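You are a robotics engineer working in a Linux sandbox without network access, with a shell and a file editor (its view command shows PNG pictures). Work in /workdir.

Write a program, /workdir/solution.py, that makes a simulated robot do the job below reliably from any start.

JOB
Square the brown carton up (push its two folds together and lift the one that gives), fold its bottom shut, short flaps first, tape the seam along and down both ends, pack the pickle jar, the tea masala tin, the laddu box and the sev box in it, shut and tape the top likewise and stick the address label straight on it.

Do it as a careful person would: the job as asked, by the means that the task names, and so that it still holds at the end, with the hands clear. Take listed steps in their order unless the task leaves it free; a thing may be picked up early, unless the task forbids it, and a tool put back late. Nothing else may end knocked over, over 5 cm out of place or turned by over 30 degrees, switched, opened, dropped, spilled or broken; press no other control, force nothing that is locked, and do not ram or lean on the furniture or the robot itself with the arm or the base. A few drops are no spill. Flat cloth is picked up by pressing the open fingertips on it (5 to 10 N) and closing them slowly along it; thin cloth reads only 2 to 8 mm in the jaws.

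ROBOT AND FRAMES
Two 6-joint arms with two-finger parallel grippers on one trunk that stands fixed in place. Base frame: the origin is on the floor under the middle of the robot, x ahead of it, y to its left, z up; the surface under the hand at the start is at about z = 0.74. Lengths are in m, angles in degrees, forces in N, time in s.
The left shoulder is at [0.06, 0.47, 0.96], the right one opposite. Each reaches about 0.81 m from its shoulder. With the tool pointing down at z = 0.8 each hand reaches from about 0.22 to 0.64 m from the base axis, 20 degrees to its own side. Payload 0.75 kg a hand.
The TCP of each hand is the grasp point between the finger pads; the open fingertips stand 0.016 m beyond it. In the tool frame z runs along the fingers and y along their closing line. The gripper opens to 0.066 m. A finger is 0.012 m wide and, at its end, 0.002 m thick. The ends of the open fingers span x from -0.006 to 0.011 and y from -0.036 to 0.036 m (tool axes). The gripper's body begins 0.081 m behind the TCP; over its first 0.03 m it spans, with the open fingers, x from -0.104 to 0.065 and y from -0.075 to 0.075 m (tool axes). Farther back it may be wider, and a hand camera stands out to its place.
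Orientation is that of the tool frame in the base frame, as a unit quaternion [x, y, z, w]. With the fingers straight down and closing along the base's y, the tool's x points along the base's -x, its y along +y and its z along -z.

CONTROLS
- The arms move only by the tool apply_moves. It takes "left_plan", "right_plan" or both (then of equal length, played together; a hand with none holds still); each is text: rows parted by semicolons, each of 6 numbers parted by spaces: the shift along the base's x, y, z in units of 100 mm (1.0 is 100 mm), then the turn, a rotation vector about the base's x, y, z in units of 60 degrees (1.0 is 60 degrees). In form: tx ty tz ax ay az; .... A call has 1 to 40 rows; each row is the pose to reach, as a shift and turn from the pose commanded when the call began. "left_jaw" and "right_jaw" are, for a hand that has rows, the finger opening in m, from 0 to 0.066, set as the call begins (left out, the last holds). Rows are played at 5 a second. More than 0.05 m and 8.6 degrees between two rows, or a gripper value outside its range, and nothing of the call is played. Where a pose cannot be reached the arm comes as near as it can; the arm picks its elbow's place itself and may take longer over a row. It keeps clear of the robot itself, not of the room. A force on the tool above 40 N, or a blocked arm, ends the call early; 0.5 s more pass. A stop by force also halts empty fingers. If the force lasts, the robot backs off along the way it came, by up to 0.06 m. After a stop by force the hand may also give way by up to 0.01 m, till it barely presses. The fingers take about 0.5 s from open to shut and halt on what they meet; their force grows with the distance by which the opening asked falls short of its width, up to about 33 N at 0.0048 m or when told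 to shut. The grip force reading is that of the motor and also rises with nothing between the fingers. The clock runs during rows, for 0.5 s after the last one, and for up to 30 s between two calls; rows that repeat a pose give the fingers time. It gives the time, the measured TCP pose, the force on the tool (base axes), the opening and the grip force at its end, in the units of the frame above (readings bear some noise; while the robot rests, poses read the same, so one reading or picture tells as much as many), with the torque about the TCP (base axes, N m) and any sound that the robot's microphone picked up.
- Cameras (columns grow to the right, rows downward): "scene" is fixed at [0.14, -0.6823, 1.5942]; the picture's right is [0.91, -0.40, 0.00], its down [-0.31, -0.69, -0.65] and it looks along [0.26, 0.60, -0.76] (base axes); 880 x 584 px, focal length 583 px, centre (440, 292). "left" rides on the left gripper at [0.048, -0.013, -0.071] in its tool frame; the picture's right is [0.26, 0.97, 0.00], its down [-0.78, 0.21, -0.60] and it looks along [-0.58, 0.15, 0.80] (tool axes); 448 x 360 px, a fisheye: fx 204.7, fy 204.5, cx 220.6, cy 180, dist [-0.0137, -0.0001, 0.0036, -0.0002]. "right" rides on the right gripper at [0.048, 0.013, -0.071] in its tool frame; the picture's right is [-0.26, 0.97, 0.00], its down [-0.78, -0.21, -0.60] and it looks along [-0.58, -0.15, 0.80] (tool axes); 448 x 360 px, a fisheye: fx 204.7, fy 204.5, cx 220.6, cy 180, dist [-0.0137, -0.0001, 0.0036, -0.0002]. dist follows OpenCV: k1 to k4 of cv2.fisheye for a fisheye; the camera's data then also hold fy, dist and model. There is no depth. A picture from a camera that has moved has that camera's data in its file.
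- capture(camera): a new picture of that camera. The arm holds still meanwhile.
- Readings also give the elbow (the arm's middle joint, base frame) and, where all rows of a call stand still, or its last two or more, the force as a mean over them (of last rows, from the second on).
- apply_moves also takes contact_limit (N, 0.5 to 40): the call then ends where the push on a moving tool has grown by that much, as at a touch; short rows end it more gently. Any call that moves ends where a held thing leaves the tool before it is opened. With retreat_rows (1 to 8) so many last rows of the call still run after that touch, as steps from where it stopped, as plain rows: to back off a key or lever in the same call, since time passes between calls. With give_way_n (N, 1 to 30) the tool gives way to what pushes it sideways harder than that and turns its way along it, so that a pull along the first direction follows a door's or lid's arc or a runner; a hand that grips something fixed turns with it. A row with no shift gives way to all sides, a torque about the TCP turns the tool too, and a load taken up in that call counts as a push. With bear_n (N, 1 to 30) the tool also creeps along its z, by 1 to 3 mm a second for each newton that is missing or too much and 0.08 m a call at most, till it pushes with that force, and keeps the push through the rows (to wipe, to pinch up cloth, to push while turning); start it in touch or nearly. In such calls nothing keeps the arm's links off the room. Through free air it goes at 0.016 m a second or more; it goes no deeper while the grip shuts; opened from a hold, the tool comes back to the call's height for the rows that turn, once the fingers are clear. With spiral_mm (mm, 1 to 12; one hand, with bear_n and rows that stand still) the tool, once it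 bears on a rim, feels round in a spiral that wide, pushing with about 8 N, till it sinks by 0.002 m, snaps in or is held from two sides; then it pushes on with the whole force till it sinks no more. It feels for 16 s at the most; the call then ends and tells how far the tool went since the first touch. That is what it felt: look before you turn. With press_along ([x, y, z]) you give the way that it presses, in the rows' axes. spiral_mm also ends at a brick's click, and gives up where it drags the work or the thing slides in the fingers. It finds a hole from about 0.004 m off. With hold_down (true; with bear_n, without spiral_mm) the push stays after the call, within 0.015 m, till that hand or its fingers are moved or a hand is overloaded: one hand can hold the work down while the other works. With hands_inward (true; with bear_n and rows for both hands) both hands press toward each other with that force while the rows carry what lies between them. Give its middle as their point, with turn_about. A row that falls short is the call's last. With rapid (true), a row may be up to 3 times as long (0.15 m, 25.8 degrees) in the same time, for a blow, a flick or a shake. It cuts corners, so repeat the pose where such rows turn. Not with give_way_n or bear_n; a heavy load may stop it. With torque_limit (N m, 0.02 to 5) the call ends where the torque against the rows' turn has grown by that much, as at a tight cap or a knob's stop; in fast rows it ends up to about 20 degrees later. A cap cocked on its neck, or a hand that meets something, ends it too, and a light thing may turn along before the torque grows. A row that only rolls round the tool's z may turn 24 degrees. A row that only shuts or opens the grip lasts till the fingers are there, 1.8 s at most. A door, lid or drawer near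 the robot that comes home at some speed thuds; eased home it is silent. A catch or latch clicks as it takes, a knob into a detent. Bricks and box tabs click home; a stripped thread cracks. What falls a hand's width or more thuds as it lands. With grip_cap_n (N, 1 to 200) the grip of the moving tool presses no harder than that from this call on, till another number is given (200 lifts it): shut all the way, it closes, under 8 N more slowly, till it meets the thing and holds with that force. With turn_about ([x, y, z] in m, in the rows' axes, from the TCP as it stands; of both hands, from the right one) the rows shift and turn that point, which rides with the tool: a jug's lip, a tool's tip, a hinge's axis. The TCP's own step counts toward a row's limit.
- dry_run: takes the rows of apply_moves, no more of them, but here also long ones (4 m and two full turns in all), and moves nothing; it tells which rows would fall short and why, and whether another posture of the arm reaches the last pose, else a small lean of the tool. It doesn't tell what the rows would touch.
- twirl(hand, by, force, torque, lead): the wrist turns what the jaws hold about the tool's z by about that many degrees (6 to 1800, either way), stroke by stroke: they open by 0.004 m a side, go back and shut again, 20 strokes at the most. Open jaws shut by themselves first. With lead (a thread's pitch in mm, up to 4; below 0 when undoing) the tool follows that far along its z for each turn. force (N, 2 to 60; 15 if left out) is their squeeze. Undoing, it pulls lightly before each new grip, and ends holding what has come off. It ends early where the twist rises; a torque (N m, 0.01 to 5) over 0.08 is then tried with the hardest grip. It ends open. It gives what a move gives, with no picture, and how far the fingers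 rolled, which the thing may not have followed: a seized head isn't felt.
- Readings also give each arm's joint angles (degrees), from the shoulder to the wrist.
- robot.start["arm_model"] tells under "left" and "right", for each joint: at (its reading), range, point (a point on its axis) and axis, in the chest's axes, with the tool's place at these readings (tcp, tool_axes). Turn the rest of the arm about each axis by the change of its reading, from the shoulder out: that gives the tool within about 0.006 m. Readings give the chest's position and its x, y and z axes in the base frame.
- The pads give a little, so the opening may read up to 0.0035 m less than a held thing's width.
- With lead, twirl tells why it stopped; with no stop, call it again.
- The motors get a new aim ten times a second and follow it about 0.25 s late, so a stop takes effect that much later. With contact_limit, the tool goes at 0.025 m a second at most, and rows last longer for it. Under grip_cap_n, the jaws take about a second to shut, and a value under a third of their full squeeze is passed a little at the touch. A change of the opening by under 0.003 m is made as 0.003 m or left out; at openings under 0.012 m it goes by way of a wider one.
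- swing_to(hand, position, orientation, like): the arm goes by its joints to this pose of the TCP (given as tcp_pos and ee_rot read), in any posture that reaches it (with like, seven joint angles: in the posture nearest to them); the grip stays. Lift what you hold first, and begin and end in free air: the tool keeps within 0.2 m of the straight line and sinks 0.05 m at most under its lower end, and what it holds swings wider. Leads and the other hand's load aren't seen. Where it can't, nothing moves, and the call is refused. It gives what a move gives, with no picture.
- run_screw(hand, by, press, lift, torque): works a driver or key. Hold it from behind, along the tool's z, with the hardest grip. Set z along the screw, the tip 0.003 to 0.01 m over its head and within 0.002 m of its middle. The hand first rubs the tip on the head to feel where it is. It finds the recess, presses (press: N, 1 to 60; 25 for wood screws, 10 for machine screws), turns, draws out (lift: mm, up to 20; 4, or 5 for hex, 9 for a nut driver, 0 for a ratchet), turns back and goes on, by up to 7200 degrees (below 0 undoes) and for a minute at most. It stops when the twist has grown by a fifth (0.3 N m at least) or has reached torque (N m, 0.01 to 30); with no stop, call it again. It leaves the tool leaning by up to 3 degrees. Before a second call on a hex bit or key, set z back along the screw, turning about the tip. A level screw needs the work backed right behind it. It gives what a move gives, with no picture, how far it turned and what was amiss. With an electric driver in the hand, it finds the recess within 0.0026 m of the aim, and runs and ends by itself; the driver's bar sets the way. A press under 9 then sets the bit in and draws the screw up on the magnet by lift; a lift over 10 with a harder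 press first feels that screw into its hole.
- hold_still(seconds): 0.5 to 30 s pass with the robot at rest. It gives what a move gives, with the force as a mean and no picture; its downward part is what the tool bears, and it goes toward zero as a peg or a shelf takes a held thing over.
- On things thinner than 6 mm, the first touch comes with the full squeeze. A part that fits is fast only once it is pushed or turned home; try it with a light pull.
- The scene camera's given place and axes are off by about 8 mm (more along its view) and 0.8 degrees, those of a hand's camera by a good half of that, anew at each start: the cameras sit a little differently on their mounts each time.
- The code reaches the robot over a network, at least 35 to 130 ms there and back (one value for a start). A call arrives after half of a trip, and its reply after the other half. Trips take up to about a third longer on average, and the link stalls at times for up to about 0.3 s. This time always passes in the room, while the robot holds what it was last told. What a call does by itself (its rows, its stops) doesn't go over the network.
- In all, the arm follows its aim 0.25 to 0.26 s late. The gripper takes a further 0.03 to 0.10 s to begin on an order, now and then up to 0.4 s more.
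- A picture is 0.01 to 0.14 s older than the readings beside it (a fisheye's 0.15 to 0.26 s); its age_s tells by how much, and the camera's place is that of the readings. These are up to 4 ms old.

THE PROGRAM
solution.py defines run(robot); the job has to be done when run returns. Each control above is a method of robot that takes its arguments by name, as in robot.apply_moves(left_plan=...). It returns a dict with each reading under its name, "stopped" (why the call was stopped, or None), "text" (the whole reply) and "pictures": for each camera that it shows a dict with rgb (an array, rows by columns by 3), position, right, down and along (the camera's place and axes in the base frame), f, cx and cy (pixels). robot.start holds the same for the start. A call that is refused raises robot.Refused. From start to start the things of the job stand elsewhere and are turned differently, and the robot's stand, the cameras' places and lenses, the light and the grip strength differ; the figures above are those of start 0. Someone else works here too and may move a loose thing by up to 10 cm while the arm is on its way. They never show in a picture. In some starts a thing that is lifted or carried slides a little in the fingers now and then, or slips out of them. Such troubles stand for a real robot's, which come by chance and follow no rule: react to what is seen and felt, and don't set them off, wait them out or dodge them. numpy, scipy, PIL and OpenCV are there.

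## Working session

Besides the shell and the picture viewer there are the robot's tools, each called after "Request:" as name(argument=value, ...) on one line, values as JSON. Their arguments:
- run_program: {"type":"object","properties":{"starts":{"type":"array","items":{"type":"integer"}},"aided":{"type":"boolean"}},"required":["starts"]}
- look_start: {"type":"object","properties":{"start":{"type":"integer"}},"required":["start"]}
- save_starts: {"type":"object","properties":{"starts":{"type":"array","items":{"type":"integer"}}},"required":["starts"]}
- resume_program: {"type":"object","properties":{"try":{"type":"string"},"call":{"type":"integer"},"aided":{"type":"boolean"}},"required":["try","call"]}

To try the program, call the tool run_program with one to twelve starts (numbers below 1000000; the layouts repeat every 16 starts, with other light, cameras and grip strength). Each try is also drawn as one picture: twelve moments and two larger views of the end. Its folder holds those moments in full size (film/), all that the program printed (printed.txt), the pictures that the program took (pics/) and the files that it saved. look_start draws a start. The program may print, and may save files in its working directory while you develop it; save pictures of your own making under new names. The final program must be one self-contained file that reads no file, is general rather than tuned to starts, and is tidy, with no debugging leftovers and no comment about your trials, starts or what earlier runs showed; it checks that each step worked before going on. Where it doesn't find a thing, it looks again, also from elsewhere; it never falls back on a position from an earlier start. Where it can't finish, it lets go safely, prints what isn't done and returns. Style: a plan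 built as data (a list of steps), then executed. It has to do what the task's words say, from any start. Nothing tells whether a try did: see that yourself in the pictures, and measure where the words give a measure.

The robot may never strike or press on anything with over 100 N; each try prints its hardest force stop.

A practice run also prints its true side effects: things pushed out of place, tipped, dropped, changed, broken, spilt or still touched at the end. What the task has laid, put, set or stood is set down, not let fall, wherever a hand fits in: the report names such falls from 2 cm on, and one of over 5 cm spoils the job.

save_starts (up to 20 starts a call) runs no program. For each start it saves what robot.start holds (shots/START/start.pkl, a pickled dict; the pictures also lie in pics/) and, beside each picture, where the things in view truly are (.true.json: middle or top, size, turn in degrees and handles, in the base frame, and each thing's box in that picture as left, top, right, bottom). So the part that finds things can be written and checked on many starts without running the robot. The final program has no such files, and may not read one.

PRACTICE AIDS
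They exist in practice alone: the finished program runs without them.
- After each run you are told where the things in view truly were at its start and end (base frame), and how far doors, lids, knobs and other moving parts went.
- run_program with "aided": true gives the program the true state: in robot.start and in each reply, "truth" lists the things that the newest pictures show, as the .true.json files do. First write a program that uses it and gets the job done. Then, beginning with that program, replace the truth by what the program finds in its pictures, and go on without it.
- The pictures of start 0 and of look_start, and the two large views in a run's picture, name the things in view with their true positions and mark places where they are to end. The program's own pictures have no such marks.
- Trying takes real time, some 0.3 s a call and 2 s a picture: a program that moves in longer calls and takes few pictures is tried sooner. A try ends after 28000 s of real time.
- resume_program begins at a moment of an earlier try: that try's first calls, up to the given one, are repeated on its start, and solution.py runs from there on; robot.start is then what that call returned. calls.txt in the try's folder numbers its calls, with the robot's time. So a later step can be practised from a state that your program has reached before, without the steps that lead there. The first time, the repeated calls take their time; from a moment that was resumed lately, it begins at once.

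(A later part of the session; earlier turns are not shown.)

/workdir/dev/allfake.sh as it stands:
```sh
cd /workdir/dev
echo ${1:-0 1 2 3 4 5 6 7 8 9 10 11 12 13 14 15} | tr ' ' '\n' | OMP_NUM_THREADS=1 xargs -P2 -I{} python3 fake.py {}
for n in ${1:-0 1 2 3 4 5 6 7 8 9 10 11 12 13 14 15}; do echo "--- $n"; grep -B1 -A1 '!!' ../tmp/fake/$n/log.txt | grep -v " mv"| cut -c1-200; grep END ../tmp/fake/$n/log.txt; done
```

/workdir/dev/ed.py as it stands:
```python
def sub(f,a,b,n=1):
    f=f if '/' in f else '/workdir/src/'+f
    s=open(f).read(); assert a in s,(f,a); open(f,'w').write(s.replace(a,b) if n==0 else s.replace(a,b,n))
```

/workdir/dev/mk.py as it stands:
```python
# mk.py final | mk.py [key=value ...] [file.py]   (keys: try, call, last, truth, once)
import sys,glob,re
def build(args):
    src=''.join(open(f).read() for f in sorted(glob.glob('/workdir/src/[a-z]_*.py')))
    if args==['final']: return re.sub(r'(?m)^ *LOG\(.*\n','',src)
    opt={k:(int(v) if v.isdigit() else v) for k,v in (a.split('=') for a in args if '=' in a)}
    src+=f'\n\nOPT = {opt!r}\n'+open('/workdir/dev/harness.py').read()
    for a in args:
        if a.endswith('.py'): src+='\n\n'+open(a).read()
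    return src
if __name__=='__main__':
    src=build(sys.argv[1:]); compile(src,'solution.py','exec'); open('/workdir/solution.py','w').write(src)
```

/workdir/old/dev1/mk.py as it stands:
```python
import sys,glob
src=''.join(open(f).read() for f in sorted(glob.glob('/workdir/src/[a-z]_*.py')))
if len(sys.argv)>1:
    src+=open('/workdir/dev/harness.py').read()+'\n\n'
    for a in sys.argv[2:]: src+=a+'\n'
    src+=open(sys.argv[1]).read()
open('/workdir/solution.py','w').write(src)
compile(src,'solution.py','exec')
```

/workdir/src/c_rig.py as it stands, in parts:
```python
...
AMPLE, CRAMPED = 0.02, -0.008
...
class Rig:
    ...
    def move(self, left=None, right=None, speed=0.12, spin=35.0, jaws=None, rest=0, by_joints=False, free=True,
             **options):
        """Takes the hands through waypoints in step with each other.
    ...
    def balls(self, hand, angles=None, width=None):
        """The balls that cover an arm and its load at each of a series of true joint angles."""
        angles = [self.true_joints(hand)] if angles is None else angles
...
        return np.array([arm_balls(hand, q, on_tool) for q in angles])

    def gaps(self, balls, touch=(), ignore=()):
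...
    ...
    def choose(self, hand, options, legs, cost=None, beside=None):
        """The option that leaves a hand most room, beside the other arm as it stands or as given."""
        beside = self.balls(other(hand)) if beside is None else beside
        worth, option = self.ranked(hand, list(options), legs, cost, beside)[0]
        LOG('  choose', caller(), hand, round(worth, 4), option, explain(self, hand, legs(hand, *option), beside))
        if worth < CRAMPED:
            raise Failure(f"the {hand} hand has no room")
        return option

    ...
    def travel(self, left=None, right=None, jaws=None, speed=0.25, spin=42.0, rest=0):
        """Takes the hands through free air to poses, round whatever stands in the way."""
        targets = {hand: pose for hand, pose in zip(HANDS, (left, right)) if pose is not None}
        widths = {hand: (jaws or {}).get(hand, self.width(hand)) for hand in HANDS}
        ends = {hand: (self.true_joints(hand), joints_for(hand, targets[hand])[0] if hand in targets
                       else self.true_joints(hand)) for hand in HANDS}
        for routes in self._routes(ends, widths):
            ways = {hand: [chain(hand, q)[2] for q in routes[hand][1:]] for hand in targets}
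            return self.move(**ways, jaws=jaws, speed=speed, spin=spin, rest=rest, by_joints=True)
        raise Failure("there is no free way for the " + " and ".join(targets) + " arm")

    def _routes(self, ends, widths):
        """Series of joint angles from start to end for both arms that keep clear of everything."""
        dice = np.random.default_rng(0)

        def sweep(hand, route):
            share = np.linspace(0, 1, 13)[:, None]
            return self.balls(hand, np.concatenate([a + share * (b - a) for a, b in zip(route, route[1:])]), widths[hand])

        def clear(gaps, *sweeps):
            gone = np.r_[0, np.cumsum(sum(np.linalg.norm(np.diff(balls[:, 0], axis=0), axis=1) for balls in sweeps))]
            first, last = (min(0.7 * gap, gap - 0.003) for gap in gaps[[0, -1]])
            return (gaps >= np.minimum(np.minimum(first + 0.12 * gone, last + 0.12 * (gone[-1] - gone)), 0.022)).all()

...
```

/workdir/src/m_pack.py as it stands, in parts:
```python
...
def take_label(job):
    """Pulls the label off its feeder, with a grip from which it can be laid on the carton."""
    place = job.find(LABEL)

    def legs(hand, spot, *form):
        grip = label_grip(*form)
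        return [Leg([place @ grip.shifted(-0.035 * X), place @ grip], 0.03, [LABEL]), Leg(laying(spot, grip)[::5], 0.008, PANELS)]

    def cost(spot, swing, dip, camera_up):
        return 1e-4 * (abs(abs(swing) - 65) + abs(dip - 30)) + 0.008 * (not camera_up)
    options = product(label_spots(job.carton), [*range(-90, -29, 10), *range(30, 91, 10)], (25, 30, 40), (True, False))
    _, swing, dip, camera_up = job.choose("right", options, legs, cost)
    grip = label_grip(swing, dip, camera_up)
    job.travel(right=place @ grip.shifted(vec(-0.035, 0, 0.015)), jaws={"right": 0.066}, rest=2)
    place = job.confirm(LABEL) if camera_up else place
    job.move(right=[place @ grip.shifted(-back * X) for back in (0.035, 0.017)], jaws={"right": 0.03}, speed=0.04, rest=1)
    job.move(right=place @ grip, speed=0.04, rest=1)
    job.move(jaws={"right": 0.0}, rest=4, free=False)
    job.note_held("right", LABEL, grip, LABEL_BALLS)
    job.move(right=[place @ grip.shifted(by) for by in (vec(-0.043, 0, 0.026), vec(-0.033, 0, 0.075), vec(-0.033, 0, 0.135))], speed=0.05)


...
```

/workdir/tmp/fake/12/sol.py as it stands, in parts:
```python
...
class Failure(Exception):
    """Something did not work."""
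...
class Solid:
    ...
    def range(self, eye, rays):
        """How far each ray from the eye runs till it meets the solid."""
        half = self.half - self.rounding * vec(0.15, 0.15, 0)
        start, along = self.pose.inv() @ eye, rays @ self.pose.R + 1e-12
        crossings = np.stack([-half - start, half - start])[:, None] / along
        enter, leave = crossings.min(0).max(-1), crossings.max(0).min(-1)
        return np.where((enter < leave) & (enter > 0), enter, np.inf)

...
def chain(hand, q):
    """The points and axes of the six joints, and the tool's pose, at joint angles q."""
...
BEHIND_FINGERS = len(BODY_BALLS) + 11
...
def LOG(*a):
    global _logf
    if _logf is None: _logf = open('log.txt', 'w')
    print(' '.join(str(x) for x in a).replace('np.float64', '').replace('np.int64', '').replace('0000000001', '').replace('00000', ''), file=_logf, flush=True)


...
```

View /workdir/tmp/a.png

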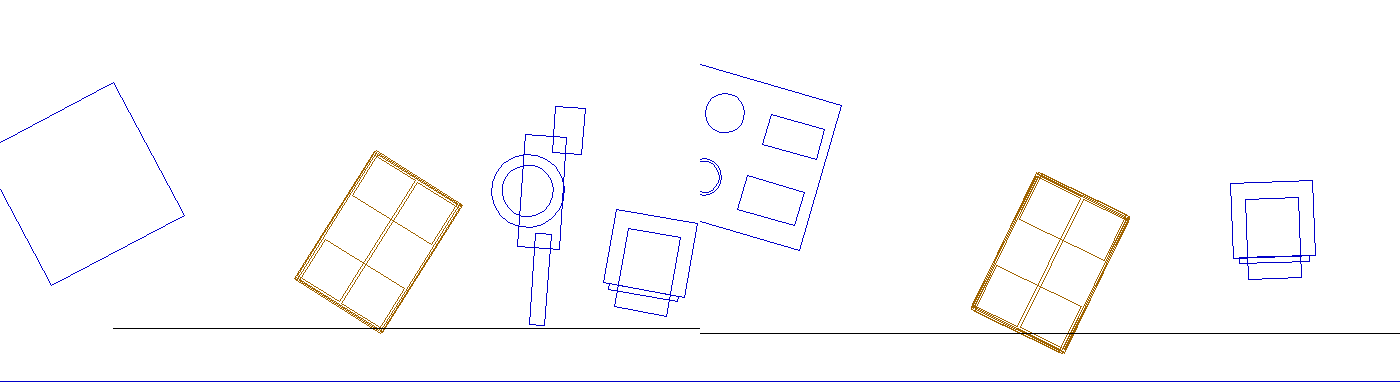

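```bash
cd /workdir/dev; cat > /tmp/e.py <<'E'
import sys; sys.path.insert(0,'/workdir/dev')
from ed import sub
sub('c_rig.py','''        if worth < CRAMPED:
            raise Failure(f"the {hand} hand has no room")''','''        if worth + (cost(*option) if cost else 0) < CRAMPED:
            raise Failure(f"the {hand} hand has no room")''')
sub('c_rig.py','''        for routes in self._routes(ends, widths):
            ways = {hand: [chain(hand, q)[2] for q in routes[hand][1:]] for hand in targets}
            return self.move(**ways, jaws=jaws, speed=speed, spin=spin, rest=rest, by_joints=True)
''','''        for margin in (0.022, 0.01):
            for routes in self._routes(ends, widths, margin):
                LOG('  narrow route') if margin < 0.02 else None
                ways = {hand: [chain(hand, q)[2] for q in routes[hand][1:]] for hand in targets}
                return self.move(**ways, jaws=jaws, speed=speed * min(1, 60 * margin), spin=spin, rest=rest, by_joints=True)
''')
sub('c_rig.py','''    def _routes(self, ends, widths):''','''    def _routes(self, ends, widths, margin):''')
sub('c_rig.py','''            gone = np.r_[0, np.cumsum(sum(np.linalg.norm(np.diff(balls[:, 0], axis=0), axis=1) for balls in sweeps))]
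            first, last = (min(0.7 * gap, gap - 0.003) for gap in gaps[[0, -1]])
            return (gaps >= np.minimum(np.minimum(first + 0.12 * gone, last + 0.12 * (gone[-1] - gone)), 0.022)).all()''','''            strides = sum(np.linalg.norm(np.diff(balls[:, -BEHIND_FINGERS - 1], axis=0), axis=1) for balls in sweeps)
            gain = 5.5 * margin * np.r_[0, np.cumsum(strides)]
            first, last = (min(0.7 * gap, gap - 0.003) for gap in gaps[[0, -1]])
            return (gaps >= np.minimum(np.minimum(first + gain, last + gain[-1] - gain), margin)).all()''')
sub('m_pack.py','''[*range(-90, -29, 10), *range(30, 91, 10)], (25, 30, 40), (True, False))''','''[*range(-90, -39, 5), *range(40, 91, 5)], (25, 30, 38), (True, False))''')
E
python3 /tmp/e.py; bash allfake.sh "9 12" 2>&1 | tr '\n' ' ' | sed 's/--- /\n/g' | cut -c1-400; grep -h "narrow\|take_label\|lay_label" ../tmp/fake/{9,12}/log.txt; grep -h "take_label" ../tmp/fake/*/log.txt | cut -c20-
```

```text
9 == END [377] sim 703 real 55 
12 == END [376] sim 716 real 55 
  choose take_label right -0.0094 (<sol.Pose object at 0x7f1c69c2b0b0>, -70, 30, False) <2 L0@1 ball23 tape gun>
  choose lay_label right 0.0171 [<sol.Pose object at 0x7f1c69a34650>] 
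  choose lay_label left 0.0199 ((58.0000), 10, 20, 240) 
  choose take_label right 0.0159 (<sol.Pose object at 0x7f547d833d10>, 70, 30, True) 
  choose lay_label right 0.0164 [<sol.Pose object at 0x7f547d8cbfb0>] 
  choose lay_label left 0.0183 ((64.0000), 40, 0, 330) 
 right 0.0164 (<sol.Pose object at 0x7fa1b69d3830>, 60, 30, True) 
 right 0.0165 (<sol.Pose object at 0x7f84a4636330>, 60, 30, True) 
 right 0.0149 (<sol.Pose object at 0x7f41efa1f6b0>, 50, 40, True) 
 right 0.0165 (<sol.Pose object at 0x7f4fda0270b0>, 60, 30, True) 
 right 0.0159 (<sol.Pose object at 0x7f547d833d10>, 70, 30, True) 
 right 0.0148 (<sol.Pose object at 0x7f8f94623fb0>, 50, 40, True) 
 right 0.0077 (<sol.Pose object at 0x7eff32c27050>, -70, 40, False) 
 right 0.016 (<sol.Pose object at 0x7f7539927bf0>, 70, 30, True) 
 right 0.016 (<sol.Pose object at 0x7f85a21fb770>, 70, 30, True) 
 right 0.016 (<sol.Pose object at 0x7f335952ccb0>, 70, 30, True) 
 right 0.0144 (<sol.Pose object at 0x7fac3bb35b50>, 60, 40, True) 
 right 0.016 (<sol.Pose object at 0x7f6e17d2bb30>, 70, 30, True) 
 right 0.0164 (<sol.Pose object at 0x7fec9b1b1d90>, 60, 30, True) 
 right 0.0165 (<sol.Pose object at 0x7f0cf2ef5910>, 60, 30, True) 
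 right 0.016 (<sol.Pose object at 0x7f0e8c834410>, 70, 30, True) 
 right -0.0094 (<sol.Pose object at 0x7f1c69c2b0b0>, -70, 30, False) <2 L0@1 ball23 tape gun>
```

```bash
cd /workdir; ls; ls old; wc -l src/*; cp -r src old/src_077; python3 dev/mk.py; ls runs | tail -12; df -h /workdir | tail -1
```

```text
dev
old
pics
runs
shots
solution.py
src
start0
tmp
d_edges.py
dev1
dev2
src1
src2
src_075
src_076
   246 src/a_base.py
   111 src/b_arm.py
   286 src/c_rig.py
   149 src/d_sight.py
   134 src/e_flat.py
   123 src/f_carton.py
    71 src/g_things.py
   183 src/h_job.py
   266 src/i_square.py
   133 src/j_carry.py
   121 src/k_flaps.py
   196 src/l_tape.py
   200 src/m_pack.py
    82 src/z_plan.py
  2301 total
076_start5
076_start9
077_start0
077_start12
077_start13
077_start14
077_start15
077_start2
077_start3
077_start4
077_start8
077_start9
/dev/vda        252G  4.5G   77G   6% /
```

```bash
cd /workdir; cat src/a_base.py src/b_arm.py
```

```text
"""Squares up a flat carton, tapes its bottom, packs it, tapes its top and labels it."""
from collections import namedtuple
from contextlib import suppress
from functools import cached_property
from itertools import product

import cv2
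import numpy as np
from scipy import ndimage
from scipy.optimize import least_squares
from scipy.spatial.transform import Rotation

TABLE = 0.74
X, Y, Z = np.eye(3)
HANDS = ("left", "right")


class Failure(Exception):
    """Something did not work."""


class Slipped(Failure):
    """A held thing has left the hand."""


# ---------------------------------------------------------------- geometry

def vec(*values):
    return np.array(values, float)


def unit(v):
    return np.asarray(v, float) / np.linalg.norm(v)


def cos_sin(degrees):
    return np.cos(np.radians(degrees)), np.sin(np.radians(degrees))


def ramp(value, low, high):
    return np.clip((value - low) / (high - low), 0, 1)


def rotation(vector):
    return cv2.Rodrigues(np.array(vector, float))[0]


def turn(axis, degrees):
    return rotation(unit(axis) * np.radians(degrees))


def rotvec(matrix):
    return Rotation.from_matrix(matrix).as_rotvec()


def wrap(degrees, period=360.0):
    return (degrees + period / 2) % period - period / 2


def heading(v):
    return np.degrees(np.arctan2(v[1], v[0]))


class Pose:
    """A rigid frame: origin p and axes R (columns)."""

    def __init__(self, p=(0, 0, 0), R=None):
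        self.p = np.array(p, float)
        self.R = np.eye(3) if R is None else np.array(R, float)

    def __matmul__(self, other):
        if isinstance(other, Pose):
            return Pose(self.p + self.R @ other.p, self.R @ other.R)
        return np.asarray(other, float) @ self.R.T + self.p

    def inv(self):
        return Pose(-self.R.T @ self.p, self.R.T)

    def shifted(self, by):
        return Pose(self.p + by, self.R)

    def ahead(self, distance):
        return Pose(self.p + distance * self.R[:, 2], self.R)

    def turned(self, axis, degrees, about=None):
        about = self.p if about is None else about
        R = turn(axis, degrees)
        return Pose(about + R @ (self.p - about), R @ self.R)

    def nudged(self, six):
        return Pose(self.p + six[:3], rotation(six[3:6]) @ self.R)

    def to(self, other):
        return np.r_[other.p - self.p, rotvec(other.R @ self.R.T)]

    def gap(self, other):
        six = self.to(other)
        return np.linalg.norm(six[:3]), np.degrees(np.linalg.norm(six[3:]))


def flat_pose(x, y, yaw, z=TABLE):
    return Pose((x, y, z), turn(Z, yaw))


def tool(point, along, closing):
    """The tool frame at a point, its fingers along one direction and closing along another."""
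    z = unit(along)
    y = unit(closing - np.dot(closing, z) * z)
    return Pose(point, np.column_stack([np.cross(y, z), y, z]))


class Solid:
    """A block, its edges along z rounded or not, and the colour by which it is known in pictures."""

    SQUARE = np.array([(1, 1), (-1, 1), (-1, -1), (1, -1)])
    CIRCLE = 1.008 * np.column_stack(cos_sin(np.arange(9, 360, 18)))

    def __init__(self, pose, half, rounding=0.0, colour=None):
        self.pose, self.half, self.rounding, self.colour = pose, np.array(half, float), rounding, colour

    def placed(self, pose):
        return Solid(pose @ self.pose, self.half, self.rounding, self.colour)

    def ring(self):
        """The corners of its cross-section."""
        corners = (self.half[:2] - self.rounding) * self.SQUARE
        return np.repeat(corners, 5, 0) + self.rounding * self.CIRCLE if self.rounding else corners

    def corners(self):
        ring = self.ring()
        return self.pose @ np.column_stack([np.tile(ring, (2, 1)), np.repeat([-self.half[2], self.half[2]], len(ring))])

    def distance(self, points):
        out = np.abs((points - self.pose.p) @ self.pose.R) - self.half
        if self.rounding:
            out[..., :2] = np.linalg.norm(np.maximum(out[..., :2] + self.rounding, 0), axis=-1, keepdims=True) * (1, 0) - self.rounding
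        return np.linalg.norm(np.maximum(out, 0), axis=-1) + np.minimum(out.max(-1), 0)

    def range(self, eye, rays):
        """How far each ray from the eye runs till it meets the solid."""
        half = self.half - self.rounding * vec(0.15, 0.15, 0)
        start, along = self.pose.inv() @ eye, rays @ self.pose.R + 1e-12
        crossings = np.stack([-half - start, half - start])[:, None] / along
        enter, leave = crossings.min(0).max(-1), crossings.max(0).min(-1)
        return np.where((enter < leave) & (enter > 0), enter, np.inf)

    def outline(self, eye, pitch):
        """Marks, in the solid's own frame, along the edges that bound it as it is seen from the eye."""
        ring, height, eye = self.ring(), self.half[2], self.pose.inv() @ eye
        sides = np.roll(ring, -1, 0) - ring
        facing = ((eye[:2] - ring) * sides[:, ::-1]) @ (1, -1) > 0
        edges = [(vec(*corner, end * height), vec(*side, 0)) for end in (-1, 1)
                 for corner, side, seen in zip(ring, sides, facing) if seen != (end * eye[2] > height)]
        edges += [(vec(*corner, -height), 2 * height * Z) for corner in ring[facing != np.roll(facing, 1)]]
        marks = []
        for start, run in edges:
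            length = np.linalg.norm(run)
            count = int(length / pitch + 1) if length > 0.005 else 0
            marks += [(point, run / length, -point) for point in start + np.outer(np.arange(count) + 0.5, run) / max(count, 1)]
        return np.array(marks).reshape(-1, 3, 3)


def block(middle, size, colour=None):
    return Solid(Pose(middle), np.array(size) / 2, colour=colour)


def drum(middle, radius, height, colour=None):
    return Solid(Pose(middle), (radius, radius, height / 2), radius, colour)


# ---------------------------------------------------------------- cameras

class View:
    """A picture with its lens and the pose of its camera."""

    def __init__(self, picture):
        self.rgb = np.asarray(picture["rgb"])
        axes = np.column_stack([picture["right"], picture["down"], picture["along"]])
        self.pose = Pose(picture["position"], Rotation.from_matrix(axes).as_matrix())
        self.focal = vec(picture["f"], picture.get("fy", picture["f"]))
        self.centre = vec(picture["cx"], picture["cy"]) - 0.5
        self.dist = np.asarray(picture["dist"]) if picture.get("model") == "fisheye" else None
        rim = cv2.morphologyEx((self.rgb.max(2) < 14).astype(np.uint8), cv2.MORPH_OPEN, np.ones((9, 9), np.uint8))
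        self.hidden = cv2.dilate(np.pad(rim[1:-1, 1:-1], 1, constant_values=1), np.ones((7, 7), np.uint8))
        self.evidences = {}

    @cached_property
    def colours(self):
        return colour_maps(self.rgb)

    @cached_property
    def murk(self):
        """Where the picture is too dark to tell card from anything else."""
        level = cv2.dilate(cv2.blur(self.rgb.max(2), (3, 3)), np.ones((7, 7), np.uint8))
        return (level < 0.4 * np.percentile(level[self.hidden == 0], 60)).astype(np.float32)

    def evidence(self, colour):
        """At half size: above 0 where the picture has that colour, below it where not, and about 0 where it is hidden."""
        if colour not in self.evidences:
            likeness = self.colours[colour]
            if colour in ("pink", "blue", "white"):
                likeness = np.maximum(likeness, filled(likeness > 0.4))
            unknown = (self.hidden > 0) | (self.rgb.min(2) > 250) & (colour != "white")
            full = np.where(unknown, -0.1, np.clip(2.5 * likeness - 0.7, -0.7, 1)).astype(np.float32)
            self.evidences[colour] = cv2.resize(full, None, fx=0.5, fy=0.5, interpolation=cv2.INTER_AREA)
        return self.evidences[colour]

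    def shows(self, pixels):
        return sample(self.hidden, pixels) == 0

    def hide(self, balls):
        """Marks the part of the picture that balls (x, y, z and radius) cover as hidden."""
        for *middle, radius in balls:
            ray = middle - self.pose.p
            distance = np.linalg.norm(ray)
            if distance > 1.2 * radius and ray @ self.pose.R[:, 2] > 0:
                across = tool(middle, ray, np.cross(ray, vec(0.36, 0.48, 0.8)))
                rim = across @ np.column_stack([Solid.CIRCLE * radius / np.sqrt(1 - (radius / distance) ** 2), np.zeros(20)])
                cv2.fillPoly(self.hidden, [np.clip(self.project(rim), -3e3, 3e3).round().astype(np.int32)], 1)

    def _bend(self, angle):
        return angle * (1 + sum(k * angle ** (2 * i + 2) for i, k in enumerate(self.dist)))

    def project(self, points, pose=None):
        q = (pose or self.pose).inv() @ points
        if self.dist is None:
            return q[..., :2] / np.maximum(q[..., 2:], 1e-3) * self.focal + self.centre
        r = np.maximum(np.linalg.norm(q[..., :2], axis=-1, keepdims=True), 1e-9)
        angle = np.minimum(np.arctan2(r, q[..., 2:]), 1.7)
        return q[..., :2] / r * self._bend(angle) * self.focal + self.centre

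    def rays(self, pixels):
        m = (np.asarray(pixels, float) - self.centre) / self.focal
        if self.dist is None:
            d = np.concatenate([m, np.ones_like(m[..., :1])], -1)
        else:
            r = np.maximum(np.linalg.norm(m, axis=-1, keepdims=True), 1e-9)
            angle = r.copy()
            for _ in range(5):
                angle += r - self._bend(angle)
            d = np.concatenate([m / r * np.sin(angle), np.cos(angle)], -1)
        return (d / np.linalg.norm(d, axis=-1, keepdims=True)) @ self.pose.R.T

    def on_level(self, pixels, z):
        d = self.rays(pixels)
        return self.pose.p + d * (z - self.pose.p[2]) / np.minimum(d[..., 2:], -1e-3)


# ---------------------------------------------------------------- arms

UPPER_ARM, FOREARM, HAND_LENGTH = vec(0.05955, 0, 0.3), 0.3, 0.1997
JOINT_RANGE = np.array([[-175, 175], [-104, 70], [2, 178], [-175, 175], [-105, 126], [-175, 175]], float)
TOOL_AXES = np.column_stack([-Z, Y, X])
SIDE = {"left": 1.0, "right": -1.0}
HAND_CORNERS = np.array([(x, y, z) for x in (-0.104, 0.065) for y in (-0.075, 0.075) for z in (-0.081, -0.16)]
                        + [(0, -0.036, 0.016), (0, 0.036, 0.016)])


def other(hand):
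    return HANDS[1 - HANDS.index(hand)]


def shoulder(hand):
    return vec(0.06, 0.47 * SIDE[hand], 0.96)


def chain(hand, q):
    """The points and axes of the six joints, and the tool's pose, at joint angles q."""
    s = -SIDE[hand]
    R = turn(Z, s * q[0])
    axes = [s * Z, R[:, 1], R[:, 1]]
    R = R @ turn(Y, q[1])
    elbow = shoulder(hand) + R @ UPPER_ARM
    R = R @ turn(Y, q[2] - 90)
    wrist = elbow + FOREARM * R[:, 0]
    axes.append(s * R[:, 0])
    R = R @ turn(X, s * q[3])
    axes.append(R[:, 1])
    R = R @ turn(Y, q[4]) @ turn(X, s * q[5])
    axes.append(s * R[:, 0])
    points = np.array([shoulder(hand)] * 2 + [elbow] + [wrist] * 3)
    return points, np.array(axes), Pose(wrist + HAND_LENGTH * R[:, 0], R @ TOOL_AXES)


def joints_for(hand, pose):
    """Joint angles for a tool pose, with the wrist bent forward, and the reach to spare."""
    s = -SIDE[hand]
    d = pose.p - HAND_LENGTH * pose.R[:, 2] - shoulder(hand)
    upper = np.linalg.norm(UPPER_ARM)
    spare = upper + FOREARM - np.linalg.norm(d)
    span = min(np.linalg.norm(d), upper + FOREARM - 1e-6)
    lean = np.degrees(np.arctan2(UPPER_ARM[0], UPPER_ARM[2]))
    rise = np.degrees(np.arctan2(d[2], np.hypot(d[0], d[1])))
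    at_shoulder = np.degrees(np.arccos((upper ** 2 + span ** 2 - FOREARM ** 2) / (2 * upper * span)))
    at_elbow = np.degrees(np.arccos((upper ** 2 + FOREARM ** 2 - span ** 2) / (2 * upper * FOREARM)))
    arm = [s * heading(d), 90 - rise - at_shoulder - lean, 180 - at_elbow + lean]
    W = (turn(Z, heading(d)) @ turn(Y, arm[1] + arm[2] - 90)).T @ pose.R @ TOOL_AXES.T
    roll, twist = np.degrees(np.arctan2(W[1, 0], -W[2, 0])), np.degrees(np.arctan2(W[0, 1], W[0, 2]))
    bend = np.degrees(np.arccos(np.clip(W[0, 0], -1, 1)))
    return vec(*arm, s * roll, bend, s * twist), spare


def jacobian(hand, q, point=None):
    """How a point of the tool shifts and turns per degree of each joint."""
    points, axes, pose = chain(hand, q)
    return np.radians(np.c_[np.cross(axes, (pose.p if point is None else point) - points), axes].T)


class ArmErrors:
    """What lies between an arm's readings and the truth: the joints' zeros and the camera's seat."""

    SPREAD = np.r_[1.5, 0.4, 0.6, 3.0, 3.0, 4.0, [0.004] * 3, [0.008] * 3]

    def __init__(self, hand, values=None):
        self.hand = hand
        self.values = np.zeros(12) if values is None else values

    def true_pose(self, read, q):
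        return chain(self.hand, q + self.values[:6])[2] @ chain(self.hand, q)[2].inv() @ read

    def read_pose(self, pose, q):
        return chain(self.hand, q - self.values[:6])[2] @ chain(self.hand, q)[2].inv() @ pose

    def true_camera(self, read, q):
        nominal = chain(self.hand, q)[2]
        return chain(self.hand, q + self.values[:6])[2] @ (nominal.inv() @ read).nudged(self.values[6:])


# ---------------------------------------------------------------- room to move

FINGER_BALLS = [(0.002, 0.001, 0.012, 0.005)] + [
    (side * x, y, z, radius) for side in (-1, 1) for x, y, z, radius in
    ((0.005, 0.004, 0.0, 0.006), (0.01, 0.007, -0.017, 0.009), (0.016, 0.011, -0.04, 0.012), (0.014, 0.012, -0.063, 0.014))]
BODY_BALLS = ([(x, y, -0.098, 0.018) for x in (-0.012, 0.012) for y in (-0.058, -0.03, 0, 0.03, 0.058)]
              + [(0, y, -0.087, 0.011) for y in (-0.069, 0.069)]
              + [(0, 0, -0.125, 0.035), (0, 0, -0.16, 0.037), (0, 0, -0.2, 0.044)] + [(-0.045, 0, -0.125, 0.02)]
              + [(-0.081, y, z, 0.023) for y in (-0.008, 0.008) for z in (-0.104, -0.135)])
BEHIND_FINGERS = len(BODY_BALLS) + 11


def hand_balls(hand, width):
    """Balls (x, y, z and radius, in the tool's frame) that cover a hand; those of the fingers come first."""
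    fingers = [(x, side * (y + width / 2), z, radius) for side in (-1, 1) for x, y, z, radius in FINGER_BALLS]
    return np.array(fingers + BODY_BALLS + [(0.05, -0.013 * SIDE[hand], z, 0.017) for z in (-0.083, -0.1)])


def arm_balls(hand, q, on_tool):
    points, _, pose = chain(hand, q)
    links = [(*(points[0] + t * (points[2] - points[0])), 0.045) for t in (0.6, 0.8, 1.0)]
    links += [(*(points[2] + t * (points[3] - points[2])), 0.036) for t in np.arange(1, 7) / 7]
    return np.r_[np.c_[pose @ on_tool[:, :3], on_tool[:, 3]], links]


def apart(a, b):
    """The least gap between two sets of balls, or between each pair of two series of sets."""
    gaps = np.linalg.norm(a[..., :, None, :3] - b[..., None, :, :3], axis=-1) - a[..., :, None, 3] - b[..., None, :, 3]
    return gaps.min((-1, -2))
```

```bash
cd /workdir; cat src/c_rig.py
```

```text
def friction_band(q):
    """How far each joint's order must lead its angle, in degrees, to move it backward and forward."""
    lever = (np.linalg.norm(UPPER_ARM) * np.sin(np.radians(q[1] + 11.2)) + FOREARM * np.sin(np.radians(q[1] + q[2]))) / 0.55
    half = vec(0.25, 0.4 + 1.0 * lever, 0.55, 0.22, 0.3, 0.2)
    middle = vec(0, -0.6 * lever, 0, 0, 0, 0)
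    return middle - half, middle + half


AMPLE, CRAMPED = 0.02, -0.008

# A part of a hand's way: its poses, the opening of its jaws, the things its fingers may meet and those left out of account.
Leg = namedtuple("Leg", "poses width touch ignore", defaults=[(), ()])


class Rig:
    """Moves the two arms along paths given in true coordinates, and takes pictures."""

    def __init__(self, robot):
        self.robot = robot
        self.state = robot.start
        self.errors = {hand: ArmErrors(hand) for hand in HANDS}
        self.aim, self.wish, self.lead = {}, {}, {hand: np.zeros(6) for hand in HANDS}
        self.load = {hand: np.zeros((0, 4)) for hand in HANDS}
        self.solids = {"table": [block((0.7, 0, TABLE - 0.1), (1.04, 2.0, 0.2))],
                       "trunk": [block((-0.1, 0, 0.63), (0.55, 1.4, 0.41))],
                       "leaflet": [block((0.1, 0, 0.15), (0.2, 0.5, 0.34)).placed(Pose((0.61, 0, TABLE), turn(Y, 30)))]}
        for hand in HANDS:
            self.sync(hand)

    def read(self, hand):
        return Pose(self.state[hand + "_tcp_pos"], Rotation.from_quat(self.state[hand + "_ee_rot"]).as_matrix())

    def joints(self, hand):
        return np.delete(np.array(self.state[hand + "_joint angles"], float), 2)

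    def width(self, hand):
        return self.state[hand + "_width"]

    def force(self, hand):
        return np.array(self.state[hand + "_ft_force"], float)

    def pose(self, hand):
        """Where the tool truly is."""
        return self.errors[hand].true_pose(self.read(hand), self.joints(hand))

    def true_joints(self, hand):
        return self.wish[hand] + self.errors[hand].values[:6]

    def goal(self, hand):
        """Where the tool was last told to be."""
        return chain(hand, self.true_joints(hand))[2]

    def sync(self, hand):
        """Takes the arm's present place as the one it was told, so that the next move makes up for the rest."""
        self.wish[hand] = joints_for(hand, self.read(hand))[0]
        self.aim[hand] = chain(hand, self.wish[hand] + self.lead[hand])[2]

    def move(self, left=None, right=None, speed=0.12, spin=35.0, jaws=None, rest=0, by_joints=False, free=True,
             **options):
        """Takes the hands through waypoints in step with each other.

        free names the hands that end in free air (True: all that move)."""
        ways = {hand: [way] if isinstance(way, Pose) else list(way)
                for hand, way in zip(HANDS, (left, right)) if way is not None}
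        free = list(ways) if free is True else free or ()
        for hand in jaws or ():
            ways.setdefault(hand, [self.goal(hand)])
        count = max(len(way) for way in ways.values())
        ways = {hand: [self.goal(hand)] + way + [way[-1]] * (count - len(way)) for hand, way in ways.items()}
        rows = self._orders(self._paced(ways, min(speed / 5, 0.04), min(spin / 5, 7.0), by_joints))
        rows += [rows[-1]] * rest
        options.update({hand + "_jaw": float(np.clip(width, 0, 0.066)) for hand, width in (jaws or {}).items()})
        size = int(np.ceil(len(rows) / np.ceil(len(rows) / 40)))
        for first in range(0, len(rows), size):
            self._play(rows[first:first + size], options)
        LOG('   mv', self.robot.n, *[(h[0], (self.goal(h).to(self.pose(h)) * np.repeat([1000, 57.3], 3)).round(0).astype(int).tolist(), self.force(h).round(0).astype(int).tolist()) for h in ways])
        for hand in free:
            self.sync(hand)

    def wait(self, seconds):
        self.state = self.robot.hold_still(seconds=seconds)

    def balls(self, hand, angles=None, width=None):
        """The balls that cover an arm and its load at each of a series of true joint angles."""
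        angles = [self.true_joints(hand)] if angles is None else angles
        on_tool = np.r_[self.load[hand], hand_balls(hand, self.width(hand) if width is None else width)]
        return np.array([arm_balls(hand, q, on_tool) for q in angles])

    def gaps(self, balls, touch=(), ignore=()):
        """For each set of balls, its least gap to the things in the room. Fingers and load may touch some of them."""
        least = np.full(len(balls), 1.0)
        for name, solids in self.solids.items():
            part = balls[:, -BEHIND_FINGERS:] if name in touch else balls
            for solid in solids if name not in ignore else ():
                least = np.minimum(least, (solid.distance(part[..., :3]) - part[..., 3]).min(1))
        return least

    def leeway(self, hand, angles):
        """How many degrees true joint angles, and their readings, keep from the joints' limits."""
        both = np.array([angles, angles - self.errors[hand].values[:6]])
        return min((both - JOINT_RANGE[:, 0]).min(), (JOINT_RANGE[:, 1] - both).min())

    def ease(self, hand, poses):
        """The joint angles along poses, and how far they keep from all limits, reckoned as a length."""
        angles, spare = (np.array(part) for part in zip(*(joints_for(hand, pose) for pose in poses)))
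        limits = min(self.leeway(hand, angles) - 2, angles[:, 4].min() - 15, 60 - np.abs(np.diff(angles, axis=0)).max(initial=0))
        return angles, min(spare.min() - 0.004, 0.002 * limits)

    def sweep(self, hand, leg):
        return self.balls(hand, self.ease(hand, leg.poses)[0], leg.width)

    def room(self, hand, legs, beside=None):
        """The least gap that an arm keeps along legs: to things, to its own limits and to the balls beside it."""
        least = AMPLE
        for leg in legs:
            angles, slack = self.ease(hand, leg.poses)
            if slack < 0:
                return slack - 0.1
            balls = self.balls(hand, angles, leg.width)
            least = min(least, slack, self.gaps(balls, leg.touch, leg.ignore).min())
            if beside is not None:
                least = min(least, apart(balls[:, None], beside).min() - 0.012)
        return least - 0.002 * np.abs(angles[:, [3, 5]]).max() / 90

    def ranked(self, hand, options, legs, cost=None, beside=None):
        """A hand's options with their worth, best first. legs(hand, *option) gives the way that one stands for."""
        worths = [self.room(hand, legs(hand, *option), beside) - (cost(*option) if cost else 0) for option in options]
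        return [(worths[i], options[i]) for i in np.argsort(worths)[::-1]]

    def choose(self, hand, options, legs, cost=None, beside=None):
        """The option that leaves a hand most room, beside the other arm as it stands or as given."""
        beside = self.balls(other(hand)) if beside is None else beside
        worth, option = self.ranked(hand, list(options), legs, cost, beside)[0]
        LOG('  choose', caller(), hand, round(worth, 4), option, explain(self, hand, legs(hand, *option), beside))
        if worth + (cost(*option) if cost else 0) < CRAMPED:
            raise Failure(f"the {hand} hand has no room")
        return option

    def best_pair(self, options, legs, cost=None):
        """The most room that both hands can have, also between them on their last legs, and the options that give it."""
        options = options if isinstance(options, dict) else dict.fromkeys(HANDS, list(options))
        best = [[(worth, option, self.sweep(hand, legs(hand, *option)[-1]))
                 for worth, option in self.ranked(hand, list(options[hand]), legs, cost)[:30]] for hand in HANDS]

        def least(a, b):
            return min(a[0], b[0], apart(a[2], b[2]).min() - 0.012)
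        pair = max(product(*best), key=lambda pair: least(*pair) + 0.1 * (pair[0][0] + pair[1][0]))
        LOG('  choose', caller(), round(least(*pair), 4), [(round(p[0], 4), p[1], explain(self, h, legs(h, *p[1]))) for h, p in zip(HANDS, pair)])
        return least(*pair), {hand: choice[1] for hand, choice in zip(HANDS, pair)}

    def choose_pair(self, options, legs, cost=None):
        room, pair = self.best_pair(options, legs, cost)
        if room < CRAMPED:
            raise Failure("the hands have no room")
        return pair

    def back_off(self, *hands):
        """Takes hands a short way out of what they are at: backward and upward, as far as there is room for that."""
        def legs(hand, *direction):
            return [Leg([self.goal(hand).shifted(distance * unit(direction)) for distance in (0.02, 0.045)], self.width(hand))]
        ways = {}
        for hand in hands:
            usual = unit(Z - self.goal(hand).R[:, 2])
            directions = [tuple(usual)] + [way for way in product((-1, 0, 1), (-1, 0, 1), (0, 0.5, 1.5)) if any(way)]
            best = self.ranked(hand, directions, legs, lambda *way: -0.01 * unit(way) @ usual, self.balls(other(hand)))[0][1]
            ways[hand] = legs(hand, *best)[0].poses[-1]
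        self.move(**ways, speed=0.1)

    def travel(self, left=None, right=None, jaws=None, speed=0.25, spin=42.0, rest=0):
        """Takes the hands through free air to poses, round whatever stands in the way."""
        targets = {hand: pose for hand, pose in zip(HANDS, (left, right)) if pose is not None}
        widths = {hand: (jaws or {}).get(hand, self.width(hand)) for hand in HANDS}
        ends = {hand: (self.true_joints(hand), joints_for(hand, targets[hand])[0] if hand in targets
                       else self.true_joints(hand)) for hand in HANDS}
        for margin in (0.022, 0.01):
            for routes in self._routes(ends, widths, margin):
                LOG('  narrow route') if margin < 0.02 else None
                ways = {hand: [chain(hand, q)[2] for q in routes[hand][1:]] for hand in targets}
                return self.move(**ways, jaws=jaws, speed=speed * min(1, 60 * margin), spin=spin, rest=rest, by_joints=True)
        raise Failure("there is no free way for the " + " and ".join(targets) + " arm")

    def _routes(self, ends, widths, margin):
        """Series of joint angles from start to end for both arms that keep clear of everything."""
        dice = np.random.default_rng(0)

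        def sweep(hand, route):
            share = np.linspace(0, 1, 13)[:, None]
            return self.balls(hand, np.concatenate([a + share * (b - a) for a, b in zip(route, route[1:])]), widths[hand])

        def clear(gaps, *sweeps):
            strides = sum(np.linalg.norm(np.diff(balls[:, -BEHIND_FINGERS - 1], axis=0), axis=1) for balls in sweeps)
            gain = 5.5 * margin * np.r_[0, np.cumsum(strides)]
            first, last = (min(0.7 * gap, gap - 0.003) for gap in gaps[[0, -1]])
            return (gaps >= np.minimum(np.minimum(first + gain, last + gain[-1] - gain), margin)).all()

        def detours(hand):
            start, end = ends[hand]
            yield [start, start + (end - start) / 3, end + (start - end) / 3, end]
            if np.abs(end - start).max() > 1.0:
                for size in np.linspace(0.03, 0.25, 150):
                    vias = []
                    for q, far in ((start, end), (end, start)):
                        pose = chain(hand, q + dice.uniform(0, 0.3) * (far - q) * dice.integers(2))[2]
                        pose = pose.shifted(size * (dice.normal(size=3) * 0.4 + Z * dice.random())).ahead(-size * dice.random())
                        angles, slack = self.ease(hand, [pose])
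                        vias += [angles[0]] if slack > 0.004 else []
                    if len(vias) == 2:
                        yield [start, *vias, end]

        found = {hand: [] for hand in HANDS}
        sources = {hand: detours(hand) for hand in HANDS}
        for _ in range(150):
            for hand in HANDS:
                route = next(sources[hand], None)
                balls = None if route is None else sweep(hand, route)
                if route is not None and clear(self.gaps(balls), balls):
                    found[hand].append((route, balls))
                    for partner, others in found[other(hand)][:6]:
                        if clear(apart(balls, others) - 0.015, balls, others):
                            yield {hand: route, other(hand): partner}

    def _paced(self, ways, stride, swing, by_joints):
        """True joint angles at even paces along the ways."""
        dense = {hand: [way[0]] for hand, way in ways.items()}
        for hand, way in ways.items():
            q = self.true_joints(hand)
            for b in way[1:]:
                start, q = q, joints_for(hand, b)[0]
                parts = np.linspace(0, 1, 25)[1:] if by_joints else [1.0]
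                dense[hand] += [chain(hand, start + t * (q - start))[2] if t < 1 else b for t in parts]
        costs = np.max([[max(a.gap(b)[0] / stride, a.gap(b)[1] / swing, 1e-6) for a, b in zip(way, way[1:])]
                        for way in dense.values()], axis=0)
        clock = np.r_[0, np.cumsum(costs)]
        ticks = np.linspace(0, clock[-1], int(np.ceil(clock[-1])) + 1)[1:]
        paces = {hand: [self.true_joints(hand)] for hand in ways}
        for place in np.interp(ticks, clock, np.arange(len(clock))):
            for hand, way in dense.items():
                i = min(int(place), len(way) - 2)
                pose = way[i].nudged((place - i) * way[i].to(way[i + 1]))
                q, spare = joints_for(hand, pose)
                if spare < 0.001 or self.leeway(hand, q) < 0 or np.abs(q - paces[hand][-1]).max() > 45:
                    LOG('   path', hand, q.round(0), round(spare, 4))
                    raise Failure(f"the {hand} arm can't follow its path")
                paces[hand].append(q)
        return paces

    def _orders(self, paces):
        """Rows of (pose to order, angles wished, lead), with each joint led by what its friction takes."""
        rows = [{hand: (self.aim[hand], self.wish[hand], self.lead[hand]) for hand in paces}]
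        for k in range(1, len(next(iter(paces.values())))):
            row = {}
            for hand, angles in paces.items():
                wish = angles[k] - self.errors[hand].values[:6]
                lead = np.clip(rows[-1][hand][2] + 4 * (angles[k] - angles[k - 1]), *friction_band(wish))
                row[hand] = (chain(hand, wish + lead)[2], wish, lead)
            last = rows[-1]
            parts = int(np.max([np.array(last[hand][0].gap(row[hand][0])) / (0.048, 8.3) for hand in row])) + 1
            rows += [{hand: (last[hand][0].nudged(t * last[hand][0].to(row[hand][0])), *row[hand][1:]) for hand in row}
                     for t in np.arange(1, parts + 1) / parts]
        return rows[1:]

    def _play(self, rows, options):
        scale = np.repeat([10.0, 3 / np.pi], 3)
        plans = {hand + "_plan": ";".join(" ".join(f"{v:.5f}" for v in self.aim[hand].to(row[hand][0]) * scale)
                                          for row in rows) for hand in rows[0]}
        self.state = self.robot.apply_moves(**plans, **options)
        stopped = self.state["stopped"] or ("out of reach" if "out of reach" in self.state["text"] else None)
        for hand, last in rows[-1].items():
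            self.aim[hand], self.wish[hand], self.lead[hand] = last
            if stopped:
                self.lead[hand] = np.zeros(6)
                self.sync(hand)
        if stopped:
            raise (Slipped if "left the tool" in stopped else Failure)("a move was " + stopped.split(";")[0])

    def view(self, camera):
        view = View(self.robot.capture(camera=camera)["pictures"][camera])
        if camera in HANDS:
            view.read, view.joints = view.pose, self.joints(camera)
            view.pose = self.errors[camera].true_camera(view.read, view.joints)
        for hand in HANDS:
            q = self.joints(hand) + self.errors[hand].values[:6]
            view.hide(arm_balls(hand, q, hand_balls(hand, self.width(hand))) + (0, 0, 0, 0.004))
        return view
```

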